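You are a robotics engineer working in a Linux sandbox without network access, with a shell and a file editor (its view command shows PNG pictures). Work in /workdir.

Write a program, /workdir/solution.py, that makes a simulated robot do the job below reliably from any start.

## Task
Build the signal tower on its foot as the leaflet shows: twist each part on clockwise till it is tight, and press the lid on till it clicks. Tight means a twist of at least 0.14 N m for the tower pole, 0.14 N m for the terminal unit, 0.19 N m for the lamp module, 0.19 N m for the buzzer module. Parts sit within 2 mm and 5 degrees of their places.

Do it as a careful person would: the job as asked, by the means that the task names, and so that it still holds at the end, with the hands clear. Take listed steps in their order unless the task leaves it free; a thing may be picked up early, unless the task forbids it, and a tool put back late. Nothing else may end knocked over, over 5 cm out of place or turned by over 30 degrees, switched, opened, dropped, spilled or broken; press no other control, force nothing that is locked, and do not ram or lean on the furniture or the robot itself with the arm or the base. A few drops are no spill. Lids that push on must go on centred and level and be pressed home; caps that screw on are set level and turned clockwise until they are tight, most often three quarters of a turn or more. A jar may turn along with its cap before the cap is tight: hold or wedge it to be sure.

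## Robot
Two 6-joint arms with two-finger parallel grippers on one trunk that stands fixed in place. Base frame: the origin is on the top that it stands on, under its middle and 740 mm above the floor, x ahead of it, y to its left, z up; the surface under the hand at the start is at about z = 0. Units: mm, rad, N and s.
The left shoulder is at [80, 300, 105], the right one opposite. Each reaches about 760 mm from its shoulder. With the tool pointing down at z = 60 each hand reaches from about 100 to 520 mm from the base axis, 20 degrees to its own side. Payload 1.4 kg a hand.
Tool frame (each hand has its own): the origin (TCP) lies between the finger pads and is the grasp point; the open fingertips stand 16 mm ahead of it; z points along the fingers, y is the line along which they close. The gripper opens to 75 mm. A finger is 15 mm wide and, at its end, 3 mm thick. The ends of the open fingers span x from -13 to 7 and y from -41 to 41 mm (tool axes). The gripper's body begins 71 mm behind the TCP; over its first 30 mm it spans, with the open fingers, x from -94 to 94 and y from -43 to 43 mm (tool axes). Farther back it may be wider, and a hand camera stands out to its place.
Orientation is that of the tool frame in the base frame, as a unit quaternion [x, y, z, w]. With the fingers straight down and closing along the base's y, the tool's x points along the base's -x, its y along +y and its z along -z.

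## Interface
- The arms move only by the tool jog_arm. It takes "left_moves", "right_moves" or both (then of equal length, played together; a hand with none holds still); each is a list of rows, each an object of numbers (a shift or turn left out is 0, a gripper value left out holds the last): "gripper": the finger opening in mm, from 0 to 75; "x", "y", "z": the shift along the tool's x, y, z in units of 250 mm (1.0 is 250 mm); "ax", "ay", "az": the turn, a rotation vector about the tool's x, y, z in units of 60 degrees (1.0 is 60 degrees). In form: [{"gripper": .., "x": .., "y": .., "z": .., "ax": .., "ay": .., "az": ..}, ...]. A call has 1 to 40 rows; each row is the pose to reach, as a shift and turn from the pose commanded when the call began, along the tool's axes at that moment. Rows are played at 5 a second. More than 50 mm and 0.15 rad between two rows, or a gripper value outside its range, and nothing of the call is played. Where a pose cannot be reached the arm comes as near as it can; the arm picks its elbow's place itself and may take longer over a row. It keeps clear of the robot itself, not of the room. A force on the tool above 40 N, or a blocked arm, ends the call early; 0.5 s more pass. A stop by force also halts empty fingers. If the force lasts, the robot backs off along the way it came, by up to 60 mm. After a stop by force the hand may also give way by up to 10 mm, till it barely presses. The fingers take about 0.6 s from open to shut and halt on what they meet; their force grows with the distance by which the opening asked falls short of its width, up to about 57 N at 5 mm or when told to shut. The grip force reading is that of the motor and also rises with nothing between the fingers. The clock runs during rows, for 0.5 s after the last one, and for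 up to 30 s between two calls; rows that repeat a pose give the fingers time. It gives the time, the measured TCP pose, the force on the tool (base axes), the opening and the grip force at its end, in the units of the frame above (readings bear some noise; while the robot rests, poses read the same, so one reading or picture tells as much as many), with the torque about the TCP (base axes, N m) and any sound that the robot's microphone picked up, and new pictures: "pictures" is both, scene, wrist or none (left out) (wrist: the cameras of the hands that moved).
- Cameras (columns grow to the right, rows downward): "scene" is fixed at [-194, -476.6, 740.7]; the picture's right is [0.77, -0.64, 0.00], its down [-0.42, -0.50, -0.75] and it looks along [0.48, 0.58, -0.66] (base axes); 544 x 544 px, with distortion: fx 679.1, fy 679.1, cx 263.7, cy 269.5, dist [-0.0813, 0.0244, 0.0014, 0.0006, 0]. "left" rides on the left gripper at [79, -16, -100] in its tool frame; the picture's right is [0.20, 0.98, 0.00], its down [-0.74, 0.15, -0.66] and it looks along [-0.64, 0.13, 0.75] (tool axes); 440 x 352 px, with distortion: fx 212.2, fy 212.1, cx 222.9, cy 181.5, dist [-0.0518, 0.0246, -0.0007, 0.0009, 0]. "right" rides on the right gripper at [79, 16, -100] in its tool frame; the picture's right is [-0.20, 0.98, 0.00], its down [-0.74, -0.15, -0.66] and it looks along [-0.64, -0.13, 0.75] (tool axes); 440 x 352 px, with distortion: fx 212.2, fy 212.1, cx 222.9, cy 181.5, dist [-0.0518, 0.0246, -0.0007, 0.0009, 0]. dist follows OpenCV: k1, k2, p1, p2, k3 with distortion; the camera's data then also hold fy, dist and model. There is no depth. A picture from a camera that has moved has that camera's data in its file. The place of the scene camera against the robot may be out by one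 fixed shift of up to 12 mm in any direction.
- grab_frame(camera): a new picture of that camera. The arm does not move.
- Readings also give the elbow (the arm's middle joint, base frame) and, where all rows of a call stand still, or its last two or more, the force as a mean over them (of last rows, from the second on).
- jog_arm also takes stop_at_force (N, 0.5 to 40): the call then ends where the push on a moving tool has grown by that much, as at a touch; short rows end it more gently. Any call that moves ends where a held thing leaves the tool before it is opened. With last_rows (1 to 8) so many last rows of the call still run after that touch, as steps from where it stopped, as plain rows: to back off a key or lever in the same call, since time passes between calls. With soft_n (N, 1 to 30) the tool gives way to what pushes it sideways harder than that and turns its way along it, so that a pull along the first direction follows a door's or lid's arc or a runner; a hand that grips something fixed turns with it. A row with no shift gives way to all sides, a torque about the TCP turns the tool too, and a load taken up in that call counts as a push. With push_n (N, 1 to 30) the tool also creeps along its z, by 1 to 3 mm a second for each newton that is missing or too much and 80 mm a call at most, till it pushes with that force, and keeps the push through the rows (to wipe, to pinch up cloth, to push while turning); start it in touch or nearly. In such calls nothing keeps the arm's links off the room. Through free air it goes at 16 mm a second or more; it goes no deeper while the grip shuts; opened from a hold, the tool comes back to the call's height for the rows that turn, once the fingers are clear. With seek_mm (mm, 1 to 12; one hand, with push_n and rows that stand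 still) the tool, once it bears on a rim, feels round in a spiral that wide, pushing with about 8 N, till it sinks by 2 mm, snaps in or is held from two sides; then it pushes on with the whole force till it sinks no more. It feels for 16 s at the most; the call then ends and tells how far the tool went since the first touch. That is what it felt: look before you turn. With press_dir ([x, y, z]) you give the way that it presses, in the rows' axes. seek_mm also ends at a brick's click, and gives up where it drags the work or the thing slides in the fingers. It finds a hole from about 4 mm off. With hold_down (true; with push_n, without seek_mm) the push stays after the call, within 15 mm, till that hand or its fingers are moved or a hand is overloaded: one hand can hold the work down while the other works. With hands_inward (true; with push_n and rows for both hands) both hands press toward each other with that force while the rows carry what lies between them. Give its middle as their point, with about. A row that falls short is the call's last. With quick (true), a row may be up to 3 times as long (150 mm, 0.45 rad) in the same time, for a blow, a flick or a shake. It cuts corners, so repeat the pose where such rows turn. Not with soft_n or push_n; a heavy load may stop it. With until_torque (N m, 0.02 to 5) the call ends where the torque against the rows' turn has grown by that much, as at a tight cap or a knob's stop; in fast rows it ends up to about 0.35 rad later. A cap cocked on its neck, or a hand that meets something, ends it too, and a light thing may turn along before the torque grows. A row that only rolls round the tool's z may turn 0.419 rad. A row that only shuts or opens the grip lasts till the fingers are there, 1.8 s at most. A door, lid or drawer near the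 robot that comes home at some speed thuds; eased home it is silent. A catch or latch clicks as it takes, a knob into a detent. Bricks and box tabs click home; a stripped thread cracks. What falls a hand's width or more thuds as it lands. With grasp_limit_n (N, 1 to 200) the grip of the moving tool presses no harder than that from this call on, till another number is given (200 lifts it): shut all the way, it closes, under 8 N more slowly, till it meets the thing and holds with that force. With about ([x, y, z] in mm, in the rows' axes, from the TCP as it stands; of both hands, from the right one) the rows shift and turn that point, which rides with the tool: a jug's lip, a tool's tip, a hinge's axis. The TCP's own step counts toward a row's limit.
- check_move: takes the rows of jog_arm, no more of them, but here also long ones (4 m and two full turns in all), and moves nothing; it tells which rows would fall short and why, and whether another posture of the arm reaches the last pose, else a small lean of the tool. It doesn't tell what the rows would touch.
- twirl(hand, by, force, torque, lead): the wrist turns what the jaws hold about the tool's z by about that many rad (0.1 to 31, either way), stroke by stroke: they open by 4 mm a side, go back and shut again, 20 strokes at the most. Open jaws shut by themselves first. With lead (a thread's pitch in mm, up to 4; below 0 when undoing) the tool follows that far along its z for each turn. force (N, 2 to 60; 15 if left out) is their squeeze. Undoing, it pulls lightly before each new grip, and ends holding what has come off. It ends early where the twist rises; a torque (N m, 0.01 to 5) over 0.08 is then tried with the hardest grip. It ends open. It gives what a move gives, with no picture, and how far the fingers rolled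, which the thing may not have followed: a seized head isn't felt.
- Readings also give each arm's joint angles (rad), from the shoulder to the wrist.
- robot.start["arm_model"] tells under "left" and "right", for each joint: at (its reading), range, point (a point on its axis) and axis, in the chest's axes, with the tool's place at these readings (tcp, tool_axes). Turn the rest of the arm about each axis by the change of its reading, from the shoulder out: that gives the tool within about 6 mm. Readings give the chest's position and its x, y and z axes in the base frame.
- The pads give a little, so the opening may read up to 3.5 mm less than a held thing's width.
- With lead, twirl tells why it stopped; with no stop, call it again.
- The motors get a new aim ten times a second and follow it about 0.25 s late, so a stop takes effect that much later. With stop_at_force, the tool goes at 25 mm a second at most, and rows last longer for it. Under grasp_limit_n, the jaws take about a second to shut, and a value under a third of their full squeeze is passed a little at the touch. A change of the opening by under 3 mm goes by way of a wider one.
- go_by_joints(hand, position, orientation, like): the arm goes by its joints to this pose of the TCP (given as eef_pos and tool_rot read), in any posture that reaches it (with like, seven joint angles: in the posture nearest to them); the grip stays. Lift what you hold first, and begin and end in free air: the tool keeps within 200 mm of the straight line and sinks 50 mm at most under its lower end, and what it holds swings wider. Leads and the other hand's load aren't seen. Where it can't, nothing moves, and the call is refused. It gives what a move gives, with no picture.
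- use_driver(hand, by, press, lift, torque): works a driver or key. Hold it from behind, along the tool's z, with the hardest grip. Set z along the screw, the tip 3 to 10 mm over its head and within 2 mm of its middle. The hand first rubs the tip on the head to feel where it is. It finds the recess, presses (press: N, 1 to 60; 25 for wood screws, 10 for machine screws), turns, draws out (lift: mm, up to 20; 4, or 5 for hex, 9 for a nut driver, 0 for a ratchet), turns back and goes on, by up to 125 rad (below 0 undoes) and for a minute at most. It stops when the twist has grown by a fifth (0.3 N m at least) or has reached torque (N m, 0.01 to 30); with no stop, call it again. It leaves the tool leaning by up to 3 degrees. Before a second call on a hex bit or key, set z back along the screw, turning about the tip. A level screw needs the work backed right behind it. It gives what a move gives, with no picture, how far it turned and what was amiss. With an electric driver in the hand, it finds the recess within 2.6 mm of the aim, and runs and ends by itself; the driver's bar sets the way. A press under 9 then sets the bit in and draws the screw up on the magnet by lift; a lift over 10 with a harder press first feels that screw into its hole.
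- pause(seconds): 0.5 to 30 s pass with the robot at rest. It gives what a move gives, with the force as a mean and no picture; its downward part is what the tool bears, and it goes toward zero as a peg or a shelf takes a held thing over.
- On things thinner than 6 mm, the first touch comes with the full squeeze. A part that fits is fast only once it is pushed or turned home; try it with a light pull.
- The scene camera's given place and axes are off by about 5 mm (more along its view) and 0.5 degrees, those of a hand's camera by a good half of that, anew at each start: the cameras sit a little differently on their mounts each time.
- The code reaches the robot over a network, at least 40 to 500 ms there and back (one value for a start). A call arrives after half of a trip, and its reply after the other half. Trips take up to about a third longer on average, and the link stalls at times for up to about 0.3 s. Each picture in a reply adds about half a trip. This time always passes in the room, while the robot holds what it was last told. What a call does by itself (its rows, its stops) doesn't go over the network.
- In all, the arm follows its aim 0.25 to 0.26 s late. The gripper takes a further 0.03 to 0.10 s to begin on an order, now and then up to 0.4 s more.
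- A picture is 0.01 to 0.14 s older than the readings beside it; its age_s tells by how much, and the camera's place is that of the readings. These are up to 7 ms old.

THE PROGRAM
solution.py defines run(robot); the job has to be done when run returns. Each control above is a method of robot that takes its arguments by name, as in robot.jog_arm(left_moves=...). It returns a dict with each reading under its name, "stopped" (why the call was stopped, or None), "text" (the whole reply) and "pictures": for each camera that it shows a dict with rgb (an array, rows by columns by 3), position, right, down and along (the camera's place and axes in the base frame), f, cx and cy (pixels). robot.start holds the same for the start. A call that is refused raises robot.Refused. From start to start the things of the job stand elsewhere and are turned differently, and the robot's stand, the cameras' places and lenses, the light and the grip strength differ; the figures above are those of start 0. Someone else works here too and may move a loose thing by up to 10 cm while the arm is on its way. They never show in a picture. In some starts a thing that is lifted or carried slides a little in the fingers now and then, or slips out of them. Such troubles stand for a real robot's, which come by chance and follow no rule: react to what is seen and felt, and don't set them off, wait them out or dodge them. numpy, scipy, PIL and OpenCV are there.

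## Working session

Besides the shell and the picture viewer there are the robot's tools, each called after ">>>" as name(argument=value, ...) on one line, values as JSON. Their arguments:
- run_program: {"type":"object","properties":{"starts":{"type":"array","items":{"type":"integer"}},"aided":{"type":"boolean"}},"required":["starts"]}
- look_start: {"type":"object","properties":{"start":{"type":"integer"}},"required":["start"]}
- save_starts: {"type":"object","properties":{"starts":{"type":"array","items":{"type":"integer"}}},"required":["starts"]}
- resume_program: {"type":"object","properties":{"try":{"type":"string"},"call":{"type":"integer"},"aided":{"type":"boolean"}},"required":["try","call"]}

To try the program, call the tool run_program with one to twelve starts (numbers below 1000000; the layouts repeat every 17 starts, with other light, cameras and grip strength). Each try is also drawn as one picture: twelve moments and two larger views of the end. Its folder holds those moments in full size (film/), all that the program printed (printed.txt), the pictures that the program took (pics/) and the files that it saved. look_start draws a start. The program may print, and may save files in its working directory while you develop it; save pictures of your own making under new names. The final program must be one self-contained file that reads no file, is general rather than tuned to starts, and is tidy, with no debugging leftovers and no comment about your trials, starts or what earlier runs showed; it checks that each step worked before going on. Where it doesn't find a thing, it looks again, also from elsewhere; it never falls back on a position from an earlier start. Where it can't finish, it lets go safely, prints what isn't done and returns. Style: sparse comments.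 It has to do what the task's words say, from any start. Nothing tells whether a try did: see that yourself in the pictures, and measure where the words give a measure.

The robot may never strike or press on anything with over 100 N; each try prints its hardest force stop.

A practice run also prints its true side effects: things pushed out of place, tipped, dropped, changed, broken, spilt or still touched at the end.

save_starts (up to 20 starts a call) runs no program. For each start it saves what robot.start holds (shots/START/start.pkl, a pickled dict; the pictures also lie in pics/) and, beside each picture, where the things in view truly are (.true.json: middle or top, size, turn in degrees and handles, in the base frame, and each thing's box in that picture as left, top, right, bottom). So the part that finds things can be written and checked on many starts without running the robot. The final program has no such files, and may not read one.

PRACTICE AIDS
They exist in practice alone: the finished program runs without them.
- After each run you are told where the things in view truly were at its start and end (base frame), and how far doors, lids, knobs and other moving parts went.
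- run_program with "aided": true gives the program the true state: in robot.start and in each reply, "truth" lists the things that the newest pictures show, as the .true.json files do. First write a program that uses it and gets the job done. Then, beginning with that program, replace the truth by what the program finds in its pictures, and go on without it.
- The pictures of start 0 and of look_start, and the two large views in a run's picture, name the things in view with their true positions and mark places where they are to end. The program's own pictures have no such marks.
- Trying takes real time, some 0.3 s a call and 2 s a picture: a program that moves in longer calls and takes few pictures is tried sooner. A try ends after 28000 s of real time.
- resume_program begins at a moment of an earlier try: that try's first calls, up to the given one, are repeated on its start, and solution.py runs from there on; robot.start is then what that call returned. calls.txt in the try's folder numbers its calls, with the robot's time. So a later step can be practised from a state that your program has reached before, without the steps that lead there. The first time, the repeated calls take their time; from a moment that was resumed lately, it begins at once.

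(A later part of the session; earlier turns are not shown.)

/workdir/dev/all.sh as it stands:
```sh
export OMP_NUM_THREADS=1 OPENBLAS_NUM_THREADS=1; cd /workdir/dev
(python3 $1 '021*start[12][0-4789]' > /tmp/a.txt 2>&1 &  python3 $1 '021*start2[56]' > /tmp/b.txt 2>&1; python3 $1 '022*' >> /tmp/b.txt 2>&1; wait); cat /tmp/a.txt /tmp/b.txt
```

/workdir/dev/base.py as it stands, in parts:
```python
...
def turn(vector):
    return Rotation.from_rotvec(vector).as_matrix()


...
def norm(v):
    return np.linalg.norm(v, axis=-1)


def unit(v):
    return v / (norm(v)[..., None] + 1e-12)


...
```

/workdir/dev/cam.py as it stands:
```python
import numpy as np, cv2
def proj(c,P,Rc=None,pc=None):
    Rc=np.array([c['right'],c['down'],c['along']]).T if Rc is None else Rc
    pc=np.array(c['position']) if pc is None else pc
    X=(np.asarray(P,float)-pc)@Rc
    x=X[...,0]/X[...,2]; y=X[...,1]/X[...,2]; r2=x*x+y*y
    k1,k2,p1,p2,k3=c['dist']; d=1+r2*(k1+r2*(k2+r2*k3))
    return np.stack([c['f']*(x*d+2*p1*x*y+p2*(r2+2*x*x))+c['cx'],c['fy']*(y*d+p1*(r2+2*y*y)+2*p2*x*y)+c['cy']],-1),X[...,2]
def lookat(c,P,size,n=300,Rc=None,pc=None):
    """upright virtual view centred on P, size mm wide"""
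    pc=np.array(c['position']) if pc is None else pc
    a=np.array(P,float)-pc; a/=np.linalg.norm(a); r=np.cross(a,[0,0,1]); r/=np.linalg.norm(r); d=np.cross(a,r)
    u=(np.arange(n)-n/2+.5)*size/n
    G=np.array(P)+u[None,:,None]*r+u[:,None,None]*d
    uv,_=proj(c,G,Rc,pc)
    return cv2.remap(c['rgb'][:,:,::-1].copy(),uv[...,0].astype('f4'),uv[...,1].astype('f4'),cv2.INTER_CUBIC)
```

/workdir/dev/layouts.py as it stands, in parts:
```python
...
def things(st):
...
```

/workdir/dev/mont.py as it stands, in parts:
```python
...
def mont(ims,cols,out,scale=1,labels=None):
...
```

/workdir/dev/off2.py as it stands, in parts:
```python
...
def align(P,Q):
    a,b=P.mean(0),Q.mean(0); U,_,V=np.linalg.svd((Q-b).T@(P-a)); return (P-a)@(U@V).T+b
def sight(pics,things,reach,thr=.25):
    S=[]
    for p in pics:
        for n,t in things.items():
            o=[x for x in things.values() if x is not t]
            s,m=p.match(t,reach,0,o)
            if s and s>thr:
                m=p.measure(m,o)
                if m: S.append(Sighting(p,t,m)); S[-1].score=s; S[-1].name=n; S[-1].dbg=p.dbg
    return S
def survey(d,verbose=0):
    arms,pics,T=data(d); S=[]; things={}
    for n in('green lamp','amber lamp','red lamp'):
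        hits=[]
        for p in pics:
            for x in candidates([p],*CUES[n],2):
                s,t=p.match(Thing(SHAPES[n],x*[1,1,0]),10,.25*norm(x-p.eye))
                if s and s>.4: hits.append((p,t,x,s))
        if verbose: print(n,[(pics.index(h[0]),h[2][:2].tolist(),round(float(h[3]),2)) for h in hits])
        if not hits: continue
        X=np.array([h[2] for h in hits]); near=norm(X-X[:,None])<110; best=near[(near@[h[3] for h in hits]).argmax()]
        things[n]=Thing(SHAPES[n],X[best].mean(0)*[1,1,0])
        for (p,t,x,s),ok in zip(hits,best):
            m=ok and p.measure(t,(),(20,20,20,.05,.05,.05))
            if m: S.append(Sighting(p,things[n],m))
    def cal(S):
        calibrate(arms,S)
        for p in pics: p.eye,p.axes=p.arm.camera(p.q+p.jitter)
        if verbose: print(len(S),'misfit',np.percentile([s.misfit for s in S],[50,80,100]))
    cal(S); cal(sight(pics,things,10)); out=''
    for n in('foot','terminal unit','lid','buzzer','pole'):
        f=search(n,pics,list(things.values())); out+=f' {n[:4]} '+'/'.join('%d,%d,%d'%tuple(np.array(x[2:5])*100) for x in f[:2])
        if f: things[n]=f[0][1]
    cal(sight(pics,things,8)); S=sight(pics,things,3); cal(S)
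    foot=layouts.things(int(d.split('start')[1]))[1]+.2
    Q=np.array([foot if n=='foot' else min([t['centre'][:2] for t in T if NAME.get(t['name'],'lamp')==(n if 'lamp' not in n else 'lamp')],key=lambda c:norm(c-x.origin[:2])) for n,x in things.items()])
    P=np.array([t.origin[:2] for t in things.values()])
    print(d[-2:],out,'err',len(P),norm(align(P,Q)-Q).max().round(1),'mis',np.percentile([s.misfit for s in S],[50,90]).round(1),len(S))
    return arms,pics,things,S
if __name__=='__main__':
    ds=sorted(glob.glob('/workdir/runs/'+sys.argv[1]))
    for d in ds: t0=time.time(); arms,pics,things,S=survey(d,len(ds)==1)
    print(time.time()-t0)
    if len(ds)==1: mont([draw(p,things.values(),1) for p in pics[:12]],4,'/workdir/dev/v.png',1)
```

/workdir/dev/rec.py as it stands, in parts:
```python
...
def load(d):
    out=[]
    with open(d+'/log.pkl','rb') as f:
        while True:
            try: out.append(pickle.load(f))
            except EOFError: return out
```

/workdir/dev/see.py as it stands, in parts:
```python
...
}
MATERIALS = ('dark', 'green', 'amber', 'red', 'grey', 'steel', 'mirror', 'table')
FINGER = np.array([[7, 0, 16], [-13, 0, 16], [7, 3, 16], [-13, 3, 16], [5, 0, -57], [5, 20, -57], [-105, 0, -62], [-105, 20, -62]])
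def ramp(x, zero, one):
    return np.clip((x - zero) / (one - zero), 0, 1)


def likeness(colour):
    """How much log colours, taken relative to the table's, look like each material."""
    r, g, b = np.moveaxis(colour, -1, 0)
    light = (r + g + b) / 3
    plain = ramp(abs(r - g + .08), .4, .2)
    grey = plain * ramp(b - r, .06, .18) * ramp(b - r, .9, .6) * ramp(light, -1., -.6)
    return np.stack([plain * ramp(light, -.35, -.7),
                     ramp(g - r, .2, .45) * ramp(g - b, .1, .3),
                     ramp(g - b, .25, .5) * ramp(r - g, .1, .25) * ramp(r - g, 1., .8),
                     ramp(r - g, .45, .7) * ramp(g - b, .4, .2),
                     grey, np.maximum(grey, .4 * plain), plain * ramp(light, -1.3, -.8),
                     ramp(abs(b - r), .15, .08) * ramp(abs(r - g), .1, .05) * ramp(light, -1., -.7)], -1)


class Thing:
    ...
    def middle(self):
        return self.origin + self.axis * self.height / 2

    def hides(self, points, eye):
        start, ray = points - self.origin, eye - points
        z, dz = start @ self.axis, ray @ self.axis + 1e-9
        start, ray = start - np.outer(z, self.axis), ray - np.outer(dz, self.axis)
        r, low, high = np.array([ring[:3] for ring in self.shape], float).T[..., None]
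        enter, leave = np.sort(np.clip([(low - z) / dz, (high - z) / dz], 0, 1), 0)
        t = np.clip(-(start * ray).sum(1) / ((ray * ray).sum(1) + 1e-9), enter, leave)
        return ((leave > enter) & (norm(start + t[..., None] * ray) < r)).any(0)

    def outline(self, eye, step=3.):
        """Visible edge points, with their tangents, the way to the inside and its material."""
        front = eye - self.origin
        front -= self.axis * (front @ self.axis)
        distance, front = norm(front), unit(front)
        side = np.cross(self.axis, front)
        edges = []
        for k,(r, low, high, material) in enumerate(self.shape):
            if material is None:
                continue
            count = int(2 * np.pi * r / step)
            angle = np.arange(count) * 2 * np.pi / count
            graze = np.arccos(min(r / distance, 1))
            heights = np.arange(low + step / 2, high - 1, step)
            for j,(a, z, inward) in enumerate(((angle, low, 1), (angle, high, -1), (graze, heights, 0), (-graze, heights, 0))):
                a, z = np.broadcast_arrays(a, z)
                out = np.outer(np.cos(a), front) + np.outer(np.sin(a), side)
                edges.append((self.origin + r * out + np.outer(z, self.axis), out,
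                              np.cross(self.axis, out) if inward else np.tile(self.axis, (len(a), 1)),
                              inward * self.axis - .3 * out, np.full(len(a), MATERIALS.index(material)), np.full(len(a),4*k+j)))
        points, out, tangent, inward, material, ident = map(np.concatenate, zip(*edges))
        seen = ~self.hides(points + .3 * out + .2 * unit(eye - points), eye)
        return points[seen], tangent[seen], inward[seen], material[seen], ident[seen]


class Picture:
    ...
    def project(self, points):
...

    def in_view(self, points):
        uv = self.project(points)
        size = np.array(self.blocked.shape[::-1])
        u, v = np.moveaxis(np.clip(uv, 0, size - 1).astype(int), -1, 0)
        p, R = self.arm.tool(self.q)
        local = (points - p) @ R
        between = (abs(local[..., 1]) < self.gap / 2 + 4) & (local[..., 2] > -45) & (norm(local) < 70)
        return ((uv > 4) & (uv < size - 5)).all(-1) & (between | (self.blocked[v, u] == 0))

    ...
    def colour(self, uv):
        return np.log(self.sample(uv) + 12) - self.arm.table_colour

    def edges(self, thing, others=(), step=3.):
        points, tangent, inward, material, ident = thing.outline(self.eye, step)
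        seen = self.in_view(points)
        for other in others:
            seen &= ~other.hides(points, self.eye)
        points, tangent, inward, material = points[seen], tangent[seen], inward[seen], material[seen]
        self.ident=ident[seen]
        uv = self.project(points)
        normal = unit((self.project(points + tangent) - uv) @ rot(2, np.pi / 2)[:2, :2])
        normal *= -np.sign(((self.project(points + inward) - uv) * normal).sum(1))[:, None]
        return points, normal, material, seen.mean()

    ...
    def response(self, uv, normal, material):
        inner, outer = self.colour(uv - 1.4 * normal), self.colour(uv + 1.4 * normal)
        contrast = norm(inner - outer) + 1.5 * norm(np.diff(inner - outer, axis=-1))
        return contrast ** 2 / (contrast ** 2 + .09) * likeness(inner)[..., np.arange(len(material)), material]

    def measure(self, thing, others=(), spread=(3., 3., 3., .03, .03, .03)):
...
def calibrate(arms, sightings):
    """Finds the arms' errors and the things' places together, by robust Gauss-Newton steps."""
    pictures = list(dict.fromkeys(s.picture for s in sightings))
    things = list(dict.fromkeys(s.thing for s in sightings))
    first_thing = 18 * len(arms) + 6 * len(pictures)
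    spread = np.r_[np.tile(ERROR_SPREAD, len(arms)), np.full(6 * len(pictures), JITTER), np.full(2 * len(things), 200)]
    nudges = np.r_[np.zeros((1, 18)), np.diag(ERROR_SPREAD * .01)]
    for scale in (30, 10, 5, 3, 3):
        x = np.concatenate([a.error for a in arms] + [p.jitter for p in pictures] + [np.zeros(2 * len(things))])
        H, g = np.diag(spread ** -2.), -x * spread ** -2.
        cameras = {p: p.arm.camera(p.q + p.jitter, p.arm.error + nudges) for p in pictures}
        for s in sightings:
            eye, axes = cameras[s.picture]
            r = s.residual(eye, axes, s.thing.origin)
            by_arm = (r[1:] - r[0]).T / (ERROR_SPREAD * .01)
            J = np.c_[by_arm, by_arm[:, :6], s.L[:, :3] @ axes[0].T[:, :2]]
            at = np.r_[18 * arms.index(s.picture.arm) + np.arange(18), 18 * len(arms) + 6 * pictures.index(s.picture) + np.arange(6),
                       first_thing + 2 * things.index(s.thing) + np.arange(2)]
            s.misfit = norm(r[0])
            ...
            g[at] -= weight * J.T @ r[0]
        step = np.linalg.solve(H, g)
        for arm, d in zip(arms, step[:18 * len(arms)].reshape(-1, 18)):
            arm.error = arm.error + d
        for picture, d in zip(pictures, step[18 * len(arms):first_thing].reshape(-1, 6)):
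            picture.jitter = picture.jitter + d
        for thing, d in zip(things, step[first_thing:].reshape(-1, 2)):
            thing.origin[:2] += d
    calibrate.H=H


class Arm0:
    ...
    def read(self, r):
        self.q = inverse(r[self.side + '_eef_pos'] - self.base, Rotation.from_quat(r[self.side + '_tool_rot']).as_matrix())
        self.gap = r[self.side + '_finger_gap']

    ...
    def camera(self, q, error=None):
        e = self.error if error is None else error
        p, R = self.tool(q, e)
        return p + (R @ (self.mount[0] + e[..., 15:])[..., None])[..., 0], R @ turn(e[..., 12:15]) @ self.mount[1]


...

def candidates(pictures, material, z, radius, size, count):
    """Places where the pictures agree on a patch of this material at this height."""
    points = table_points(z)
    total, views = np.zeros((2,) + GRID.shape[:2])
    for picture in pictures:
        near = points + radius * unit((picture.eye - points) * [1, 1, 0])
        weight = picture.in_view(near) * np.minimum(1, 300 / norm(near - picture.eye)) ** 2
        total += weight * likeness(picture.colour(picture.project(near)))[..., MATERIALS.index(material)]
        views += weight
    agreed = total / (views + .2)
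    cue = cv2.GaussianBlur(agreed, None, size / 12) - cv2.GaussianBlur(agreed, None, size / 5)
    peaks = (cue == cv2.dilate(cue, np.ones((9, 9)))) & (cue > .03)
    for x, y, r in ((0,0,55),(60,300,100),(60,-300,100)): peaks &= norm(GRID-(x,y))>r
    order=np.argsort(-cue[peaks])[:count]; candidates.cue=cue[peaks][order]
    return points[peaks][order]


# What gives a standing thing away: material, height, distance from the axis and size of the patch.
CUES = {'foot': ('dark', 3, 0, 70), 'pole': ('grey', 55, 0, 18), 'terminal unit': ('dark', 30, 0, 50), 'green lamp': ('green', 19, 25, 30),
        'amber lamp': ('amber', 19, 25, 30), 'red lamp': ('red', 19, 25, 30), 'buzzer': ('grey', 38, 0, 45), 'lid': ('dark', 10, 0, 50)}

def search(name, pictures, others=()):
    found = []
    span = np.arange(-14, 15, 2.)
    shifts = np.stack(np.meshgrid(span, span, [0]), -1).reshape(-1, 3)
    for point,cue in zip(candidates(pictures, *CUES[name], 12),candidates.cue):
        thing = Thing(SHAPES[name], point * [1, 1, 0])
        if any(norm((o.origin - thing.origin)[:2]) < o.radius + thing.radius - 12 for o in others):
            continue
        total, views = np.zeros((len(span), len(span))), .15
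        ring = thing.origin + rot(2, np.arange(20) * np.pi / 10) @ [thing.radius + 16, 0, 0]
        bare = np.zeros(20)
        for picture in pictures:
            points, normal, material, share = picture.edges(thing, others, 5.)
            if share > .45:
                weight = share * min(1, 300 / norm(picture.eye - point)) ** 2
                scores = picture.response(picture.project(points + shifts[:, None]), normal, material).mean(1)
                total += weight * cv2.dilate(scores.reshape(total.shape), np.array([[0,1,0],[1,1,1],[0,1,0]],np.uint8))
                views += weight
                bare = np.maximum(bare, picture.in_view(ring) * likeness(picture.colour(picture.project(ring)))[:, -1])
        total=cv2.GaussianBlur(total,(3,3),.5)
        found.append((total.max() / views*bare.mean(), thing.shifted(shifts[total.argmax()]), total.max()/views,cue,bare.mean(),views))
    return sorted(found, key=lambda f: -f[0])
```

View /workdir/dev/v.png

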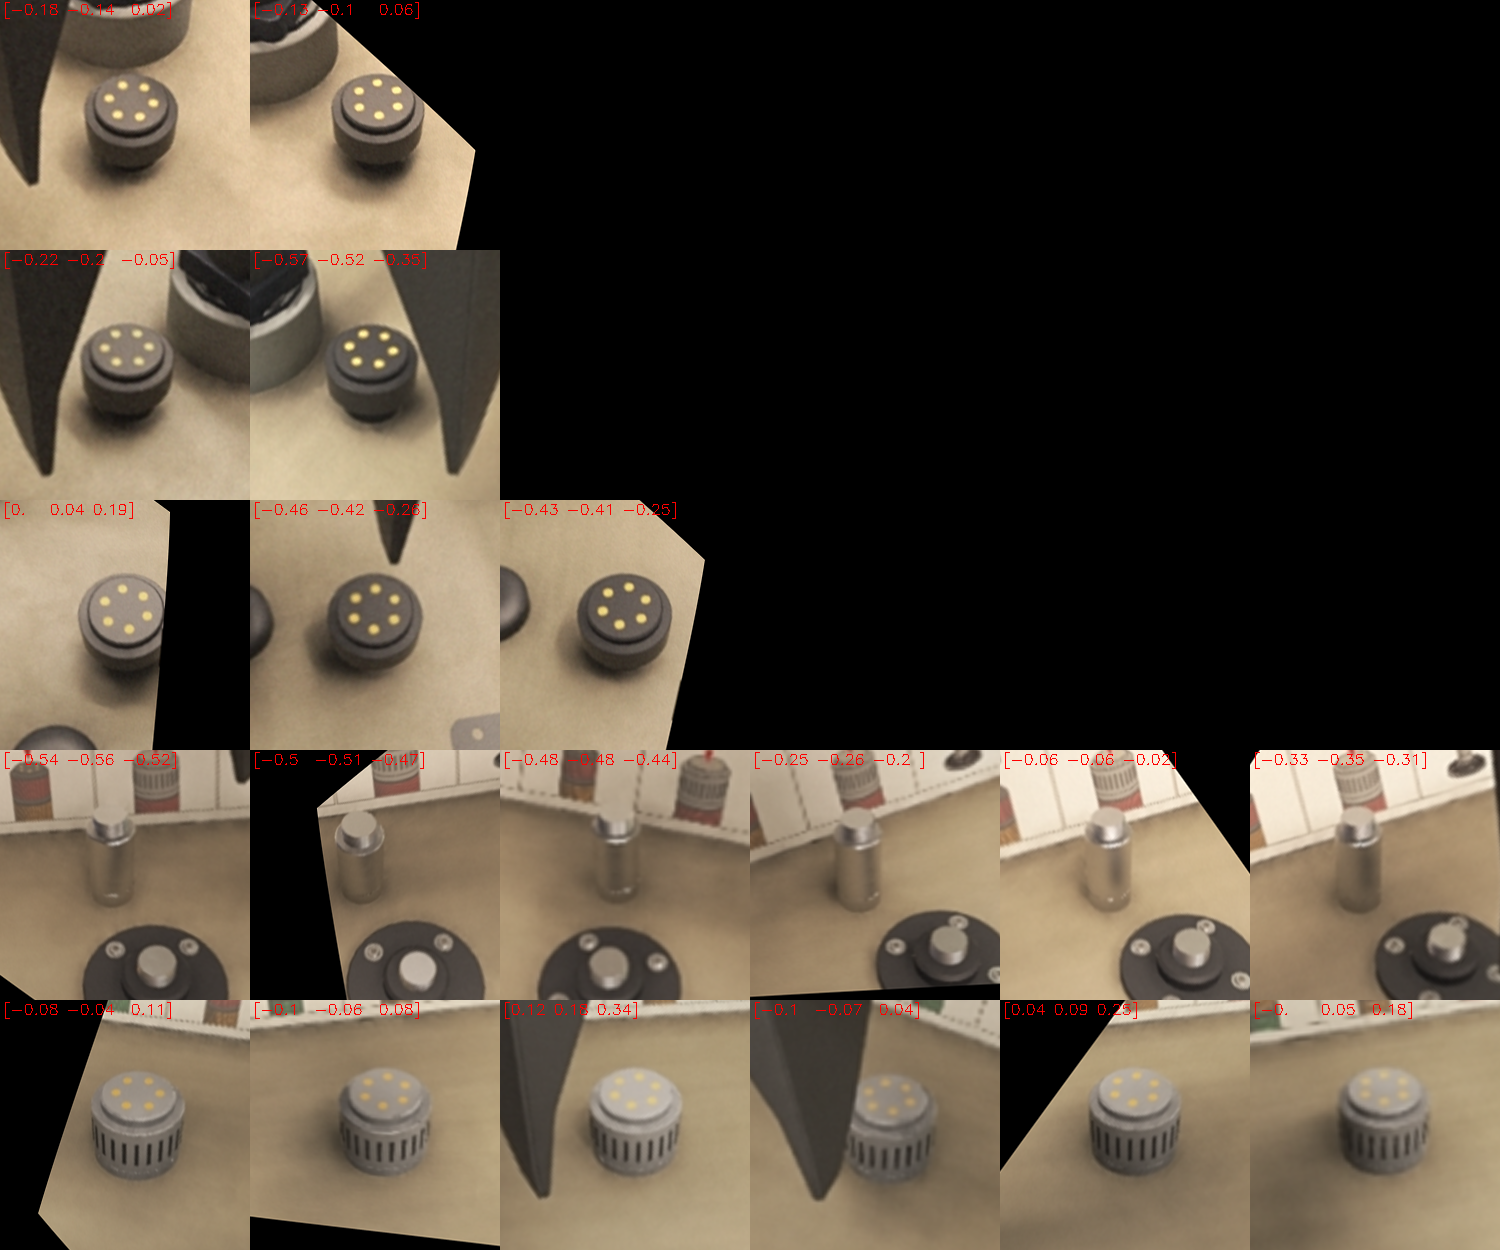

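```bash
cd /workdir/dev; python3 - <<'E'
s=open('see.py').read()
s=s.replace("np.stack([plain * ramp(light, -.35, -.7),","np.stack([np.maximum(plain * ramp(light, -.3, -.65), .6 * grey),")
s=s.replace("    def in_view(self, points):\n","""    def in_view(self, points, covered_by=()):
        covered = np.zeros_like(self.blocked)
        for thing in covered_by:
            for rim in thing.rims():
                if ((rim - self.eye) @ self.axes[:, 2]).min() > 10:
                    cv2.fillConvexPoly(covered, cv2.convexHull(self.project(rim).round().astype(np.int32)), 1)
""")
s=s.replace("& (between | (self.blocked[v, u] == 0))","& (between | (self.blocked[v, u] == 0)) & (covered[v, u] == 0)")
s=s.replace("""        seen = self.in_view(points)
        for other in others:
            seen &= ~other.hides(points, self.eye)
""","""        seen = self.in_view(points, others)
""")
s=s.replace("    def hides(self, points, eye):","""    def rims(self):
        across = unit(np.cross(self.axis, [.3, .5, .8]))
        out = turn(np.outer(np.arange(20) * np.pi / 10, self.axis)) @ across
        return [self.origin + np.r_[(r + 1.5) * out + (low - 1) * self.axis, (r + 1.5) * out + (high + 1) * self.axis] for r, low, high, _ in self.shape]

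    def hides(self, points, eye):""")
s=s.replace("def candidates(pictures, material, z, radius, size, count):","def candidates(pictures, material, z, radius, size, count, others=()):")
s=s.replace("weight = picture.in_view(near) *","weight = picture.in_view(near, others) *")
s=s.replace("candidates(pictures, *CUES[name], 12)","candidates(pictures, *CUES[name], 10, others)")
s=s.replace("found.append((total.max() / views*bare.mean(),","found.append((total.max() / views*bare.mean()*cue**.3,")
s=s.replace("    calibrate.H=H","")
s=s.replace("        cameras = {p:","""        for i,t in enumerate(things):
            if hasattr(t,'true'): k=first_thing+2*i+np.arange(2); H[k,k]+=10; g[k]+=10*(t.true-t.origin[:2])
        cameras = {p:""")
open('see.py','w').write(s)
s=open('off2.py').read()
s=s.replace("o=[x for x in things.values() if x is not t]","o=[x for x in things.values() if norm((x.origin-p.eye)[:2])<norm((t.origin-p.eye)[:2])]")
s=s.replace("for n in('foot','terminal unit','lid','buzzer','pole'):","for n in('green lamp','amber lamp','red lamp','foot','terminal unit','lid','buzzer','pole'):\n        if n in things: continue")
s=s.replace("    return arms,pics,things,S\n","    survey.Q=Q\n    return arms,pics,things,S\n")
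s=s.replace("    for d in ds: t0=time.time(); arms,pics,things,S=survey(d,len(ds)==1)","""    for d in ds:
        t0=time.time(); arms,pics,things,S=survey(d,len(ds)==1)
        import pickle; pickle.dump((arms,pics,things,survey.Q),open('/tmp/sv'+d[-2:]+'.pkl','wb'))""")
open('off2.py','w').write(s)
E
bash all.sh off2.py
```

```text
17  foot 57,43,100/25,36,100 term 53,31,100/31,26,93 lid 81,40,100/40,33,100 buzz 46,35,100/19,27,100 pole 50,45,100/30,21,99 err 8 4.0 mis [2.2 3.5] 65
18  foot 61,43,100/37,44,100 term 55,38,88/32,22,100 lid 82,44,100/31,30,100 buzz 44,38,100/27,27,83 pole 44,33,100/36,23,99 err 8 3.9 mis [2.2 3.7] 72
19  foot 59,45,100/34,45,100 term 67,38,96/27,26,85 lid 79,45,100/35,28,90 buzz 36,39,87/24,27,100 pole 45,39,100/33,19,91 err 8 6.5 mis [2.4 3.7] 65
20  foot 62,45,100/28,41,100 term 55,35,100/24,29,100 lid 74,44,100/34,31,100 buzz 42,35,97/21,26,100 pole 51,44,100/34,20,100 err 8 4.3 mis [2.  3.5] 62
21  foot 54,44,100/23,43,100 term 54,34,100/28,25,92 lid 80,45,100/32,28,91 buzz 37,37,95/20,26,100 pole 39,31,90/28,21,100 err 8 5.7 mis [2.1 4. ] 60
22  foot 63,45,100/29,43,100 term 62,33,100/34,25,90 lid 84,45,100/36,28,87 buzz 45,39,90/22,26,100 pole 56,44,100/30,21,100 err 8 2.8 mis [2.1 4.2] 60
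23  red  26,5,85 foot 58,44,100/30,44,100 term 54,32,100/32,44,85 lid 84,48,100/31,29,100 buzz 45,40,100/19,26,100 pole 45,43,100/33,21,99 err 8 3.2 mis [2.3 3.9] 58
24  foot 60,42,100/23,31,100 term 44,29,87/37,23,100 lid 81,41,100/34,30,100 buzz 51,40,100/21,25,100 pole 51,42,100/31,20,99 err 8 3.0 mis [2.1 3.8] 66
27  foot 64,44,100/22,42,100 term 36,25,100/31,38,94 lid 82,45,100/45,40,86 buzz 40,28,90/18,26,100 pole 48,20,100/23,25,93 err 8 231.6 mis [2. 3.] 65
28  foot 60,45,100/24,40,100 term 36,25,100/27,38,96 lid 85,44,100/47,36,80 buzz 28,23,75/19,23,75 pole 44,43,95/38,25,75 err 8 311.3 mis [2.2 3.4] 56
8.128186464309692
25  foot 61,46,100/38,45,100 term 65,39,98/35,31,86 lid 82,43,100/48,34,82 buzz 44,33,93/23,19,94 pole 53,41,100/31,21,92 err 8 4.3 mis [2.  3.1] 55
26  foot 63,45,90/46,42,100 term 65,35,88/27,35,85 lid 86,46,100/33,29,88 buzz 42,38,91/22,28,100 pole 54,45,100/33,30,99 err 8 3.8 mis [1.9 2.5] 63
12.150917053222656
29  foot 64,43,100/29,42,100 term 66,36,100/31,31,76 lid 86,46,100/44,34,100 buzz 43,35,93/21,26,100 pole 50,36,100/35,23,78 err 8 4.9 mis [1.8 3.8] 77
30  ambe 30,4,91/10,36,90 foot 66,47,100/40,41,100 term 69,35,95/32,24,100 lid 83,45,100/35,27,100 buzz 45,40,100/20,20,100 pole 37,42,100/33,22,98 err 8 3.8 mis [2.  3.3] 66
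31  foot 61,46,100/41,41,100 term 59,38,85/29,29,87 lid 87,47,100/35,32,99 buzz 33,41,90/22,27,100 pole 44,43,100/37,20,83 err 8 3.4 mis [1.9 3.3] 65
32  foot 68,46,100/39,43,100 term 74,39,95/35,43,95 lid 85,47,100/43,34,100 buzz 50,39,100/26,25,83 pole 49,44,100/32,22,98 err 8 3.5 mis [1.9 3.1] 61
33  foot 63,47,100/36,36,100 term 60,35,89/40,22,96 lid 81,43,100/42,30,100 buzz 51,35,95/21,24,97 pole 42,40,100/33,29,99 err 8 2.8 mis [1.6 2.8] 60
11.499423742294312
```

```bash
cd /workdir/dev; cat > off5.py <<'E'
from off2 import *
from cam import lookat
import pickle
ims=[];lab=[]
for st,n,xy in ((27,'terminal unit',(50,99)),(28,'terminal unit',(96,3)),(23,'red lamp',(138,-184)),(30,'amber lamp',(127,171))):
    arms,pics,things,Q=pickle.load(open(f'/tmp/sv{st}.pkl','rb'))
    print(st,{k:t.origin[:2].round().tolist() for k,t in things.items()})
    o=[t for k,t in things.items() if k in('foot','green lamp','red lamp','amber lamp') and k!=n]
    f=search(n,pics,o); print([(x[1].origin[:2].tolist(),np.round(x[2:],2).tolist()) for x in f[:4]])
    t=min(f,key=lambda x:norm(x[1].origin[:2]-xy))[1]; print(t.origin); X=t.middle(); k=0
    for p in sorted(pics,key=lambda p:norm(p.eye-X)):
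        if p.in_view(X[None])[0] and k<4:
            pts,nrm,mat,sh=p.edges(t,o); r=p.response(p.project(pts),nrm,mat); u0=p.project(X).round().astype(int)-40
            im=cv2.warpAffine(p.lens['rgb'][:,:,::-1].copy(),np.array([[4,0,-4.*u0[0]],[0,4,-4*u0[1]]]),(320,320),flags=cv2.INTER_CUBIC)
            for u,x in zip(p.project(pts),r): cv2.circle(im,tuple(((u-u0)*4).round().astype(int)),1,(0,int(255*x),int(255-255*x)),-1)
            ims.append(im[::-1,::-1].copy()); k+=1; lab.append(f'{r.mean():.2f} {sh:.2f}')
    while k<4: ims.append(ims[-1]*0); lab.append(''); k+=1
mont(ims,4,'v.png',1,lab)
E
rm -f v.png; python3 off5.py
```

```text
27 {'green lamp': [249.0, -44.0], 'amber lamp': [164.0, -3.0], 'red lamp': [220.0, -146.0], 'foot': [250.0, 72.0], 'terminal unit': [270.0, 155.0], 'lid': [256.0, -285.0], 'buzzer': [43.0, 98.0], 'pole': [396.0, 8.0]}
[([269.0, 155.0], [0.38, 0.26, 1.0, 5.7]), ([240.0, -280.0], [0.31, 0.38, 1.0, 4.29]), ([53.0, 103.0], [0.34, 0.35, 0.85, 2.15]), ([607.0, -374.0], [0.28, 0.26, 0.9, 0.84])]
[ 53. 103.   0.]
28 {'green lamp': [368.0, -84.0], 'amber lamp': [227.0, 59.0], 'red lamp': [398.0, -265.0], 'foot': [301.0, -183.0], 'terminal unit': [194.0, -185.0], 'lid': [408.0, -170.0], 'buzzer': [501.0, -10.0], 'pole': [184.0, -388.0]}
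[([194.0, -185.0], [0.39, 0.26, 1.0, 4.91]), ([397.0, -170.0], [0.28, 0.38, 0.96, 6.13]), ([104.0, 11.0], [0.4, 0.29, 0.49, 0.9]), ([378.0, 305.0], [0.23, 0.22, 0.8, 1.92])]
[104.  11.   0.]
23 {'green lamp': [281.0, -192.0], 'amber lamp': [347.0, 79.0], 'red lamp': [127.0, -186.0], 'foot': [291.0, 21.0], 'terminal unit': [176.0, -38.0], 'lid': [363.0, -216.0], 'buzzer': [189.0, 87.0], 'pole': [198.0, 178.0]}
[([127.0, -186.0], [0.29, 0.05, 0.92, 2.98])]
[ 127. -186.    0.]
30 {'green lamp': [368.0, 131.0], 'red lamp': [264.0, -73.0], 'amber lamp': [110.0, 175.0], 'foot': [286.0, 22.0], 'terminal unit': [378.0, 221.0], 'lid': [392.0, -158.0], 'buzzer': [261.0, 180.0], 'pole': [242.0, -260.0]}
[([111.0, 175.0], [0.31, 0.05, 0.9, 2.39]), ([428.0, -411.0], [0.12, 0.35, 0.83, 1.2]), ([425.0, -570.0], [0.1, 0.18, 0.9, 0.79]), ([464.0, -434.0], [0.07, 0.3, 0.89, 0.94])]
[111. 175.   0.]
```

View /workdir/dev/v.png

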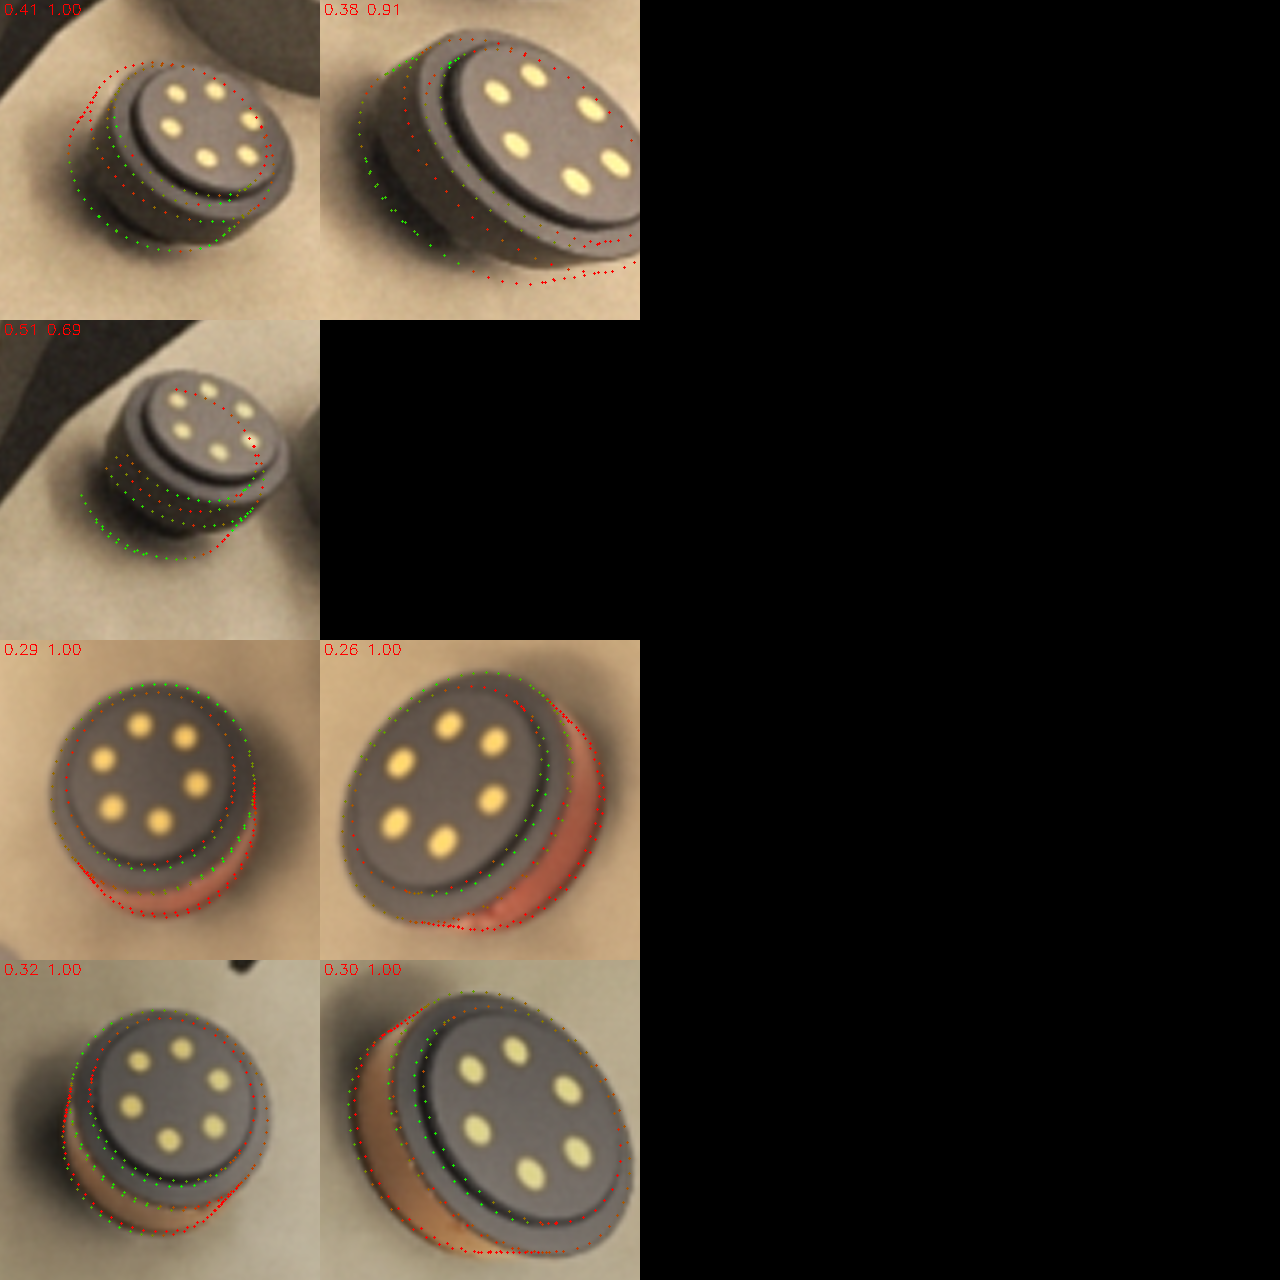

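```bash
cd /workdir/dev; python3 - <<'E'
s=open('see.py').read()
s=s.replace("MATERIALS = ('dark', ","MATERIALS = ('dark', 'sheen', ")
s=s.replace("np.stack([np.maximum(plain * ramp(light, -.3, -.65), .6 * grey),","np.stack([dark, np.maximum(dark, .8 * grey),")
s=s.replace("    grey = plain *","    dark = plain * ramp(light, -.3, -.65)\n    grey = plain *")
s=s.replace("np.full(len(a), MATERIALS.index(material))","np.full(len(a), MATERIALS.index(material) + (material == 'dark' and inward < 0))")
s=s.replace("""        inner, outer = self.colour(uv - 1.4 * normal), self.colour(uv + 1.4 * normal)
        contrast = norm(inner - outer) + 1.5 * norm(np.diff(inner - outer, axis=-1))
        return contrast ** 2 / (contrast ** 2 + .09) * likeness(inner)[..., np.arange(len(material)), material]
""","""        deep, inner, outer, far = (self.colour(uv + d * normal) for d in (-3, -1.2, 1.2, 3))
        step = inner - outer - .4 * (deep - far)
        contrast = norm(step) + 1.5 * norm(np.diff(step, axis=-1))
        fits = np.maximum(*(likeness(c)[..., np.arange(len(material)), material] for c in (inner, deep)))
        return contrast ** 2 / (contrast ** 2 + .03) * fits
""")
s=s.replace("'foot': ('dark', 3, 0, 70)","'foot': ('sheen', 3, 0, 70)").replace("'terminal unit': ('dark', 30, 0, 50)","'terminal unit': ('sheen', 34, 0, 50)").replace("'lid': ('dark', 10","'lid': ('sheen', 10")
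s=s.replace("ramp(r - g, .45, .7) * ramp(g - b, .4, .2)","ramp(r - g, .25, .55) * ramp(g - b, .4, .2)").replace("ramp(g - b, .25, .5) * ramp(r - g, .1, .25)","ramp(g - b, .15, .45) * ramp(r - g, .1, .25)")
open('see.py','w').write(s)
s=open('off2.py').read()
s=s.replace("for n in('green lamp','amber lamp','red lamp','foot','terminal unit','lid','buzzer','pole'):","for n in('green lamp','amber lamp','red lamp','foot','lid','terminal unit','buzzer','pole'):")
open('off2.py','w').write(s)
E
bash all.sh off2.py
```

```text
17  foot 67,46,100/28,38,100 lid 81,44,100/42,37,100 term 60,32,100/38,29,97 buzz 52,35,97/23,27,100 pole 48,45,100/32,21,100 err 8 4.2 mis [2.  3.6] 66
18  foot 65,46,100/37,44,100 lid 78,47,100/51,40,100 term 50,37,86/30,29,100 buzz 45,38,100/28,27,84 pole 38,33,100/32,23,99 err 8 3.9 mis [2.1 3.7] 72
19  foot 62,47,100/36,44,100 lid 72,47,100/47,44,100 term 65,36,95/28,31,85 buzz 40,39,87/23,27,100 pole 41,39,100/28,20,99 err 8 6.5 mis [2.3 3.5] 65
20  foot 64,48,100/27,41,100 lid 71,46,100/40,42,100 term 62,33,100/27,28,94 buzz 42,35,97/24,27,100 pole 49,44,100/37,21,68 err 8 4.4 mis [2.  3.4] 62
21  foot 61,47,100/24,45,100 lid 77,47,100/42,39,100 term 54,36,100/30,30,94 buzz 40,36,95/18,26,100 pole 37,31,93/26,20,100 err 8 5.7 mis [2.1 3.6] 60
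22  foot 69,48,100/35,43,100 lid 83,46,100/44,42,100 term 66,33,100/38,32,93 buzz 52,39,90/28,21,87 pole 51,44,100/36,21,100 err 8 2.9 mis [2.2 4.1] 60
23  foot 63,48,100/26,44,100 lid 77,49,100/36,44,100 term 58,30,100/28,31,100 buzz 42,40,100/21,21,90 pole 40,43,100/27,21,98 err 8 3.2 mis [2.3 4. ] 58
24  foot 68,44,100/24,37,100 lid 76,45,100/39,36,100 term 56,30,91/35,31,100 buzz 51,40,100/27,25,100 pole 51,42,100/33,20,99 err 8 3.1 mis [2.2 3.9] 66
27  foot 70,47,100/25,44,100 lid 79,48,100/47,40,86 term 41,34,87/34,32,100 buzz 55,39,100/28,20,89 pole 50,20,100/26,25,95 err 8 3.1 mis [1.8 2.9] 65
28  foot 65,48,100/27,41,100 lid 82,46,100/38,38,100 term 32,34,100/35,28,58 buzz 31,23,75/24,23,75 pole 38,43,95/38,25,75 err 8 311.0 mis [2.2 4.6] 57
9.422409772872925
25  foot 68,49,100/42,45,100 lid 78,47,100/49,41,100 term 67,39,95/41,30,77 buzz 47,33,93/25,19,94 pole 51,41,100/32,21,91 err 8 4.4 mis [2.1 3.2] 55
26  foot 70,48,90/45,42,100 lid 85,48,100/55,35,91 term 67,35,88/33,30,95 buzz 45,38,91/26,28,100 pole 54,45,100/30,30,99 err 8 3.8 mis [1.9 2.5] 63
14.32333517074585
29  foot 72,46,100/33,43,100 lid 86,46,100/49,42,100 term 72,36,100/35,33,76 buzz 50,35,92/29,26,100 pole 53,37,100/34,19,99 err 8 4.9 mis [1.9 3.7] 77
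30  foot 73,50,100/41,41,100 lid 81,47,100/51,36,95 term 61,35,91/32,31,100 buzz 47,40,100/22,31,100 pole 38,42,100/42,28,64 err 8 3.8 mis [2.1 3.2] 66
31  foot 67,49,100/45,41,100 lid 85,49,100/56,38,91 term 60,38,84/27,34,83 buzz 35,41,91/27,27,100 pole 43,43,100/39,20,83 err 8 3.7 mis [2. 3.] 65
32  foot 74,49,100/43,42,100 lid 82,48,100/59,43,100 term 79,37,95/45,29,100 buzz 54,39,100/37,26,85 pole 50,44,100/39,19,100 err 8 3.2 mis [2.  3.5] 61
33  foot 73,50,100/43,35,100 lid 82,46,100/57,35,90 term 64,35,89/41,28,95 buzz 58,35,95/28,24,96 pole 47,39,100/34,29,99 err 8 2.8 mis [1.6 2.9] 60
11.60940146446228
```

```bash
cd /workdir/dev; cat > prof2.py <<'E'
from off2 import *
import pickle,collections
R=collections.defaultdict(list); sc=[]
for st in range(17,34):
    if st==28: continue
    arms,pics,things,Q=pickle.load(open(f'/tmp/sv{st}.pkl','rb'))
    for (n,t),q in zip(things.items(),Q): t.shape=SHAPES[n]
    def cal(S):
        calibrate(arms,S)
        for p in pics: p.eye,p.axes=p.arm.camera(p.q+p.jitter)
    cal(sight(pics,things,3))
    P=np.array([t.origin[:2] for t in things.values()]); A=align(P,Q); s=((A-Q.mean(0))*(Q-Q.mean(0))).sum()/((Q-Q.mean(0))**2).sum(); sc.append((s,norm((A-Q.mean(0))/s+Q.mean(0)-Q).max(),norm(A-Q).max()))
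    for t,q in zip(things.values(),align(Q,P)): t.true=q
    S=sight(pics,things,3); cal(S)
    for s in S:
        p,t=s.picture,s.thing
        if s.misfit>6: continue
        pts,nrm,err,trust,ident,w=s.dbg; fo=p.eye+p.axes@s.origin; fa=p.axes@s.axis
        new=t.origin+(pts-fo)@turn(np.cross(fa,UP)).T
        e=err+((p.project(pts)-p.project(new))*nrm).sum(1); out=unit((new-t.origin)*[1,1,0])
        jr=((p.project(new+out)-p.project(new))*nrm).sum(1); jz=((p.project(new+UP)-p.project(new))*nrm).sum(1)
        for i in np.unique(ident):
            m=ident==i; R[('lamp' if 'lamp' in s.name else s.name,i//4,min(i%4,2))].append(np.c_[jr,jz,e,trust][m])
print(np.array(sc).T.round(3))
for k in sorted(R):
    A=np.concatenate(R[k]); x=np.zeros(2)
    for it in range(8): w=A[:,3]/(1+((A[:,2]-A[:,:2]@x)/.5)**2)**2; x=np.linalg.solve(A[:,:2].T*w@A[:,:2]+2*np.eye(2),A[:,:2].T*w@A[:,2])
    ring=SHAPES['red lamp' if k[0]=='lamp' else k[0]][k[1]]
    print(k,len(A),'trust %.2f'%A[:,3].mean(),'r %.2f'%(ring[0]+x[0]),'z %.2f (%.1f)'%(ring[1+k[2]]+x[1],ring[1+k[2]]) if k[2]<2 else '','mad %.2f'%np.median(abs(A[:,2]-A[:,:2]@x)))
E
python3 prof2.py
```

```text
[[1.01 1.01 1.02 1.01 1.02 1.01 1.01 1.01 1.01 1.01 1.01 1.01 1.01 1.01 1.01 1.01]
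 [0.6  1.04 1.74 1.02 0.51 0.77 1.   0.81 1.03 0.61 0.63 0.67 1.47 0.47 0.47 0.76]
 [4.06 3.92 6.42 4.36 5.72 2.87 3.2  3.08 4.53 3.85 3.05 4.94 3.82 3.67 3.44 2.83]]
('buzzer', np.int64(0), np.int64(0)) 2692 trust 0.45 r 24.78 z 0.17 (0.0) mad 0.19
('buzzer', np.int64(0), np.int64(1)) 3984 trust 0.62 r 24.99 z 35.34 (36.0) mad 0.24
('buzzer', np.int64(0), np.int64(2)) 2252 trust 0.52 r 24.74  mad 0.50
('buzzer', np.int64(1), np.int64(0)) 2226 trust 0.78 r 20.14 z 36.36 (36.0) mad 0.19
('buzzer', np.int64(1), np.int64(1)) 4050 trust 0.74 r 20.02 z 41.14 (42.0) mad 0.28
('buzzer', np.int64(1), np.int64(2)) 378 trust 0.63 r 19.57  mad 0.61
('foot', np.int64(0), np.int64(0)) 5018 trust 1.01 r 36.13 z -0.22 (0.0) mad 0.17
('foot', np.int64(0), np.int64(1)) 10074 trust 0.81 r 36.08 z 3.17 (3.0) mad 0.25
('foot', np.int64(0), np.int64(2)) 259 trust 0.97 r 36.08  mad 0.15
('foot', np.int64(1), np.int64(0)) 2559 trust 0.68 r 16.91 z 4.41 (3.0) mad 0.26
('foot', np.int64(1), np.int64(1)) 4382 trust 0.39 r 15.30 z 13.92 (14.0) mad 0.52
('foot', np.int64(1), np.int64(2)) 851 trust 0.28 r 15.94  mad 0.72
('foot', np.int64(2), np.int64(0)) 1358 trust 0.91 r 8.80 z 13.71 (14.0) mad 0.21
('foot', np.int64(2), np.int64(1)) 2452 trust 0.83 r 8.57 z 22.59 (22.0) mad 0.29
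('foot', np.int64(2), np.int64(2)) 584 trust 0.91 r 8.87  mad 0.27
('lamp', np.int64(0), np.int64(0)) 8630 trust 0.49 r 25.14 z 0.40 (0.0) mad 0.17
('lamp', np.int64(0), np.int64(1)) 8653 trust 0.50 r 24.83 z 5.60 (5.5) mad 0.23
('lamp', np.int64(0), 2) 632 trust 0.21 r 25.00  mad 0.29
('lamp', np.int64(1), np.int64(0)) 8653 trust 0.61 r 24.70 z 5.43 (5.5) mad 0.23
('lamp', np.int64(1), np.int64(1)) 8590 trust 0.44 r 24.84 z 33.47 (33.0) mad 0.20
('lamp', np.int64(1), 2) 5602 trust 0.29 r 23.90  mad 0.50
('lamp', np.int64(2), np.int64(0)) 8590 trust 0.82 r 24.86 z 33.55 (33.0) mad 0.20
('lamp', np.int64(2), np.int64(1)) 13004 trust 0.63 r 25.00 z 35.07 (36.0) mad 0.30
('lamp', np.int64(2), 2) 600 trust 0.94 r 24.90  mad 0.18
('lamp', np.int64(3), np.int64(0)) 7089 trust 0.57 r 20.13 z 35.92 (36.0) mad 0.24
('lamp', np.int64(3), np.int64(1)) 12874 trust 0.70 r 20.17 z 40.70 (42.0) mad 0.35
('lamp', np.int64(3), 2) 1211 trust 0.33 r 20.13  mad 0.63
('lid', np.int64(0), np.int64(0)) 3278 trust 0.99 r 24.86 z -0.03 (0.0) mad 0.13
('lid', np.int64(0), np.int64(1)) 6358 trust 0.85 r 24.97 z 11.45 (11.5) mad 0.18
('lid', np.int64(0), np.int64(2)) 720 trust 0.90 r 24.88  mad 0.15
('pole', np.int64(0), np.int64(0)) 1653 trust 0.64 r 12.49 z 0.02 (0.0) mad 0.17
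('pole', np.int64(0), np.int64(1)) 2154 trust 0.79 r 12.06 z 50.12 (50.0) mad 0.31
('pole', np.int64(0), np.int64(2)) 3564 trust 0.53 r 12.46  mad 0.24
('pole', np.int64(1), np.int64(0)) 1003 trust 0.73 r 8.81 z 50.50 (50.0) mad 0.31
('pole', np.int64(1), np.int64(1)) 1786 trust 0.59 r 8.38 z 58.98 (59.0) mad 0.25
('pole', np.int64(1), np.int64(2)) 644 trust 0.69 r 8.29  mad 0.63
('terminal unit', np.int64(0), np.int64(0)) 986 trust 0.90 r 17.08 z 0.29 (0.0) mad 0.24
('terminal unit', np.int64(0), np.int64(2)) 36 trust 0.79 r 16.76  mad 0.28
('terminal unit', np.int64(1), np.int64(0)) 2370 trust 0.59 r 24.49 z 16.34 (15.0) mad 0.51
('terminal unit', np.int64(1), np.int64(1)) 3627 trust 0.67 r 24.92 z 35.44 (36.0) mad 0.25
('terminal unit', np.int64(1), np.int64(2)) 1190 trust 0.85 r 24.68  mad 0.21
('terminal unit', np.int64(2), np.int64(0)) 1985 trust 0.57 r 20.14 z 36.34 (36.0) mad 0.27
('terminal unit', np.int64(2), np.int64(1)) 3672 trust 0.72 r 20.13 z 41.43 (42.0) mad 0.37
('terminal unit', np.int64(2), np.int64(2)) 340 trust 0.36 r 20.12  mad 0.60
```

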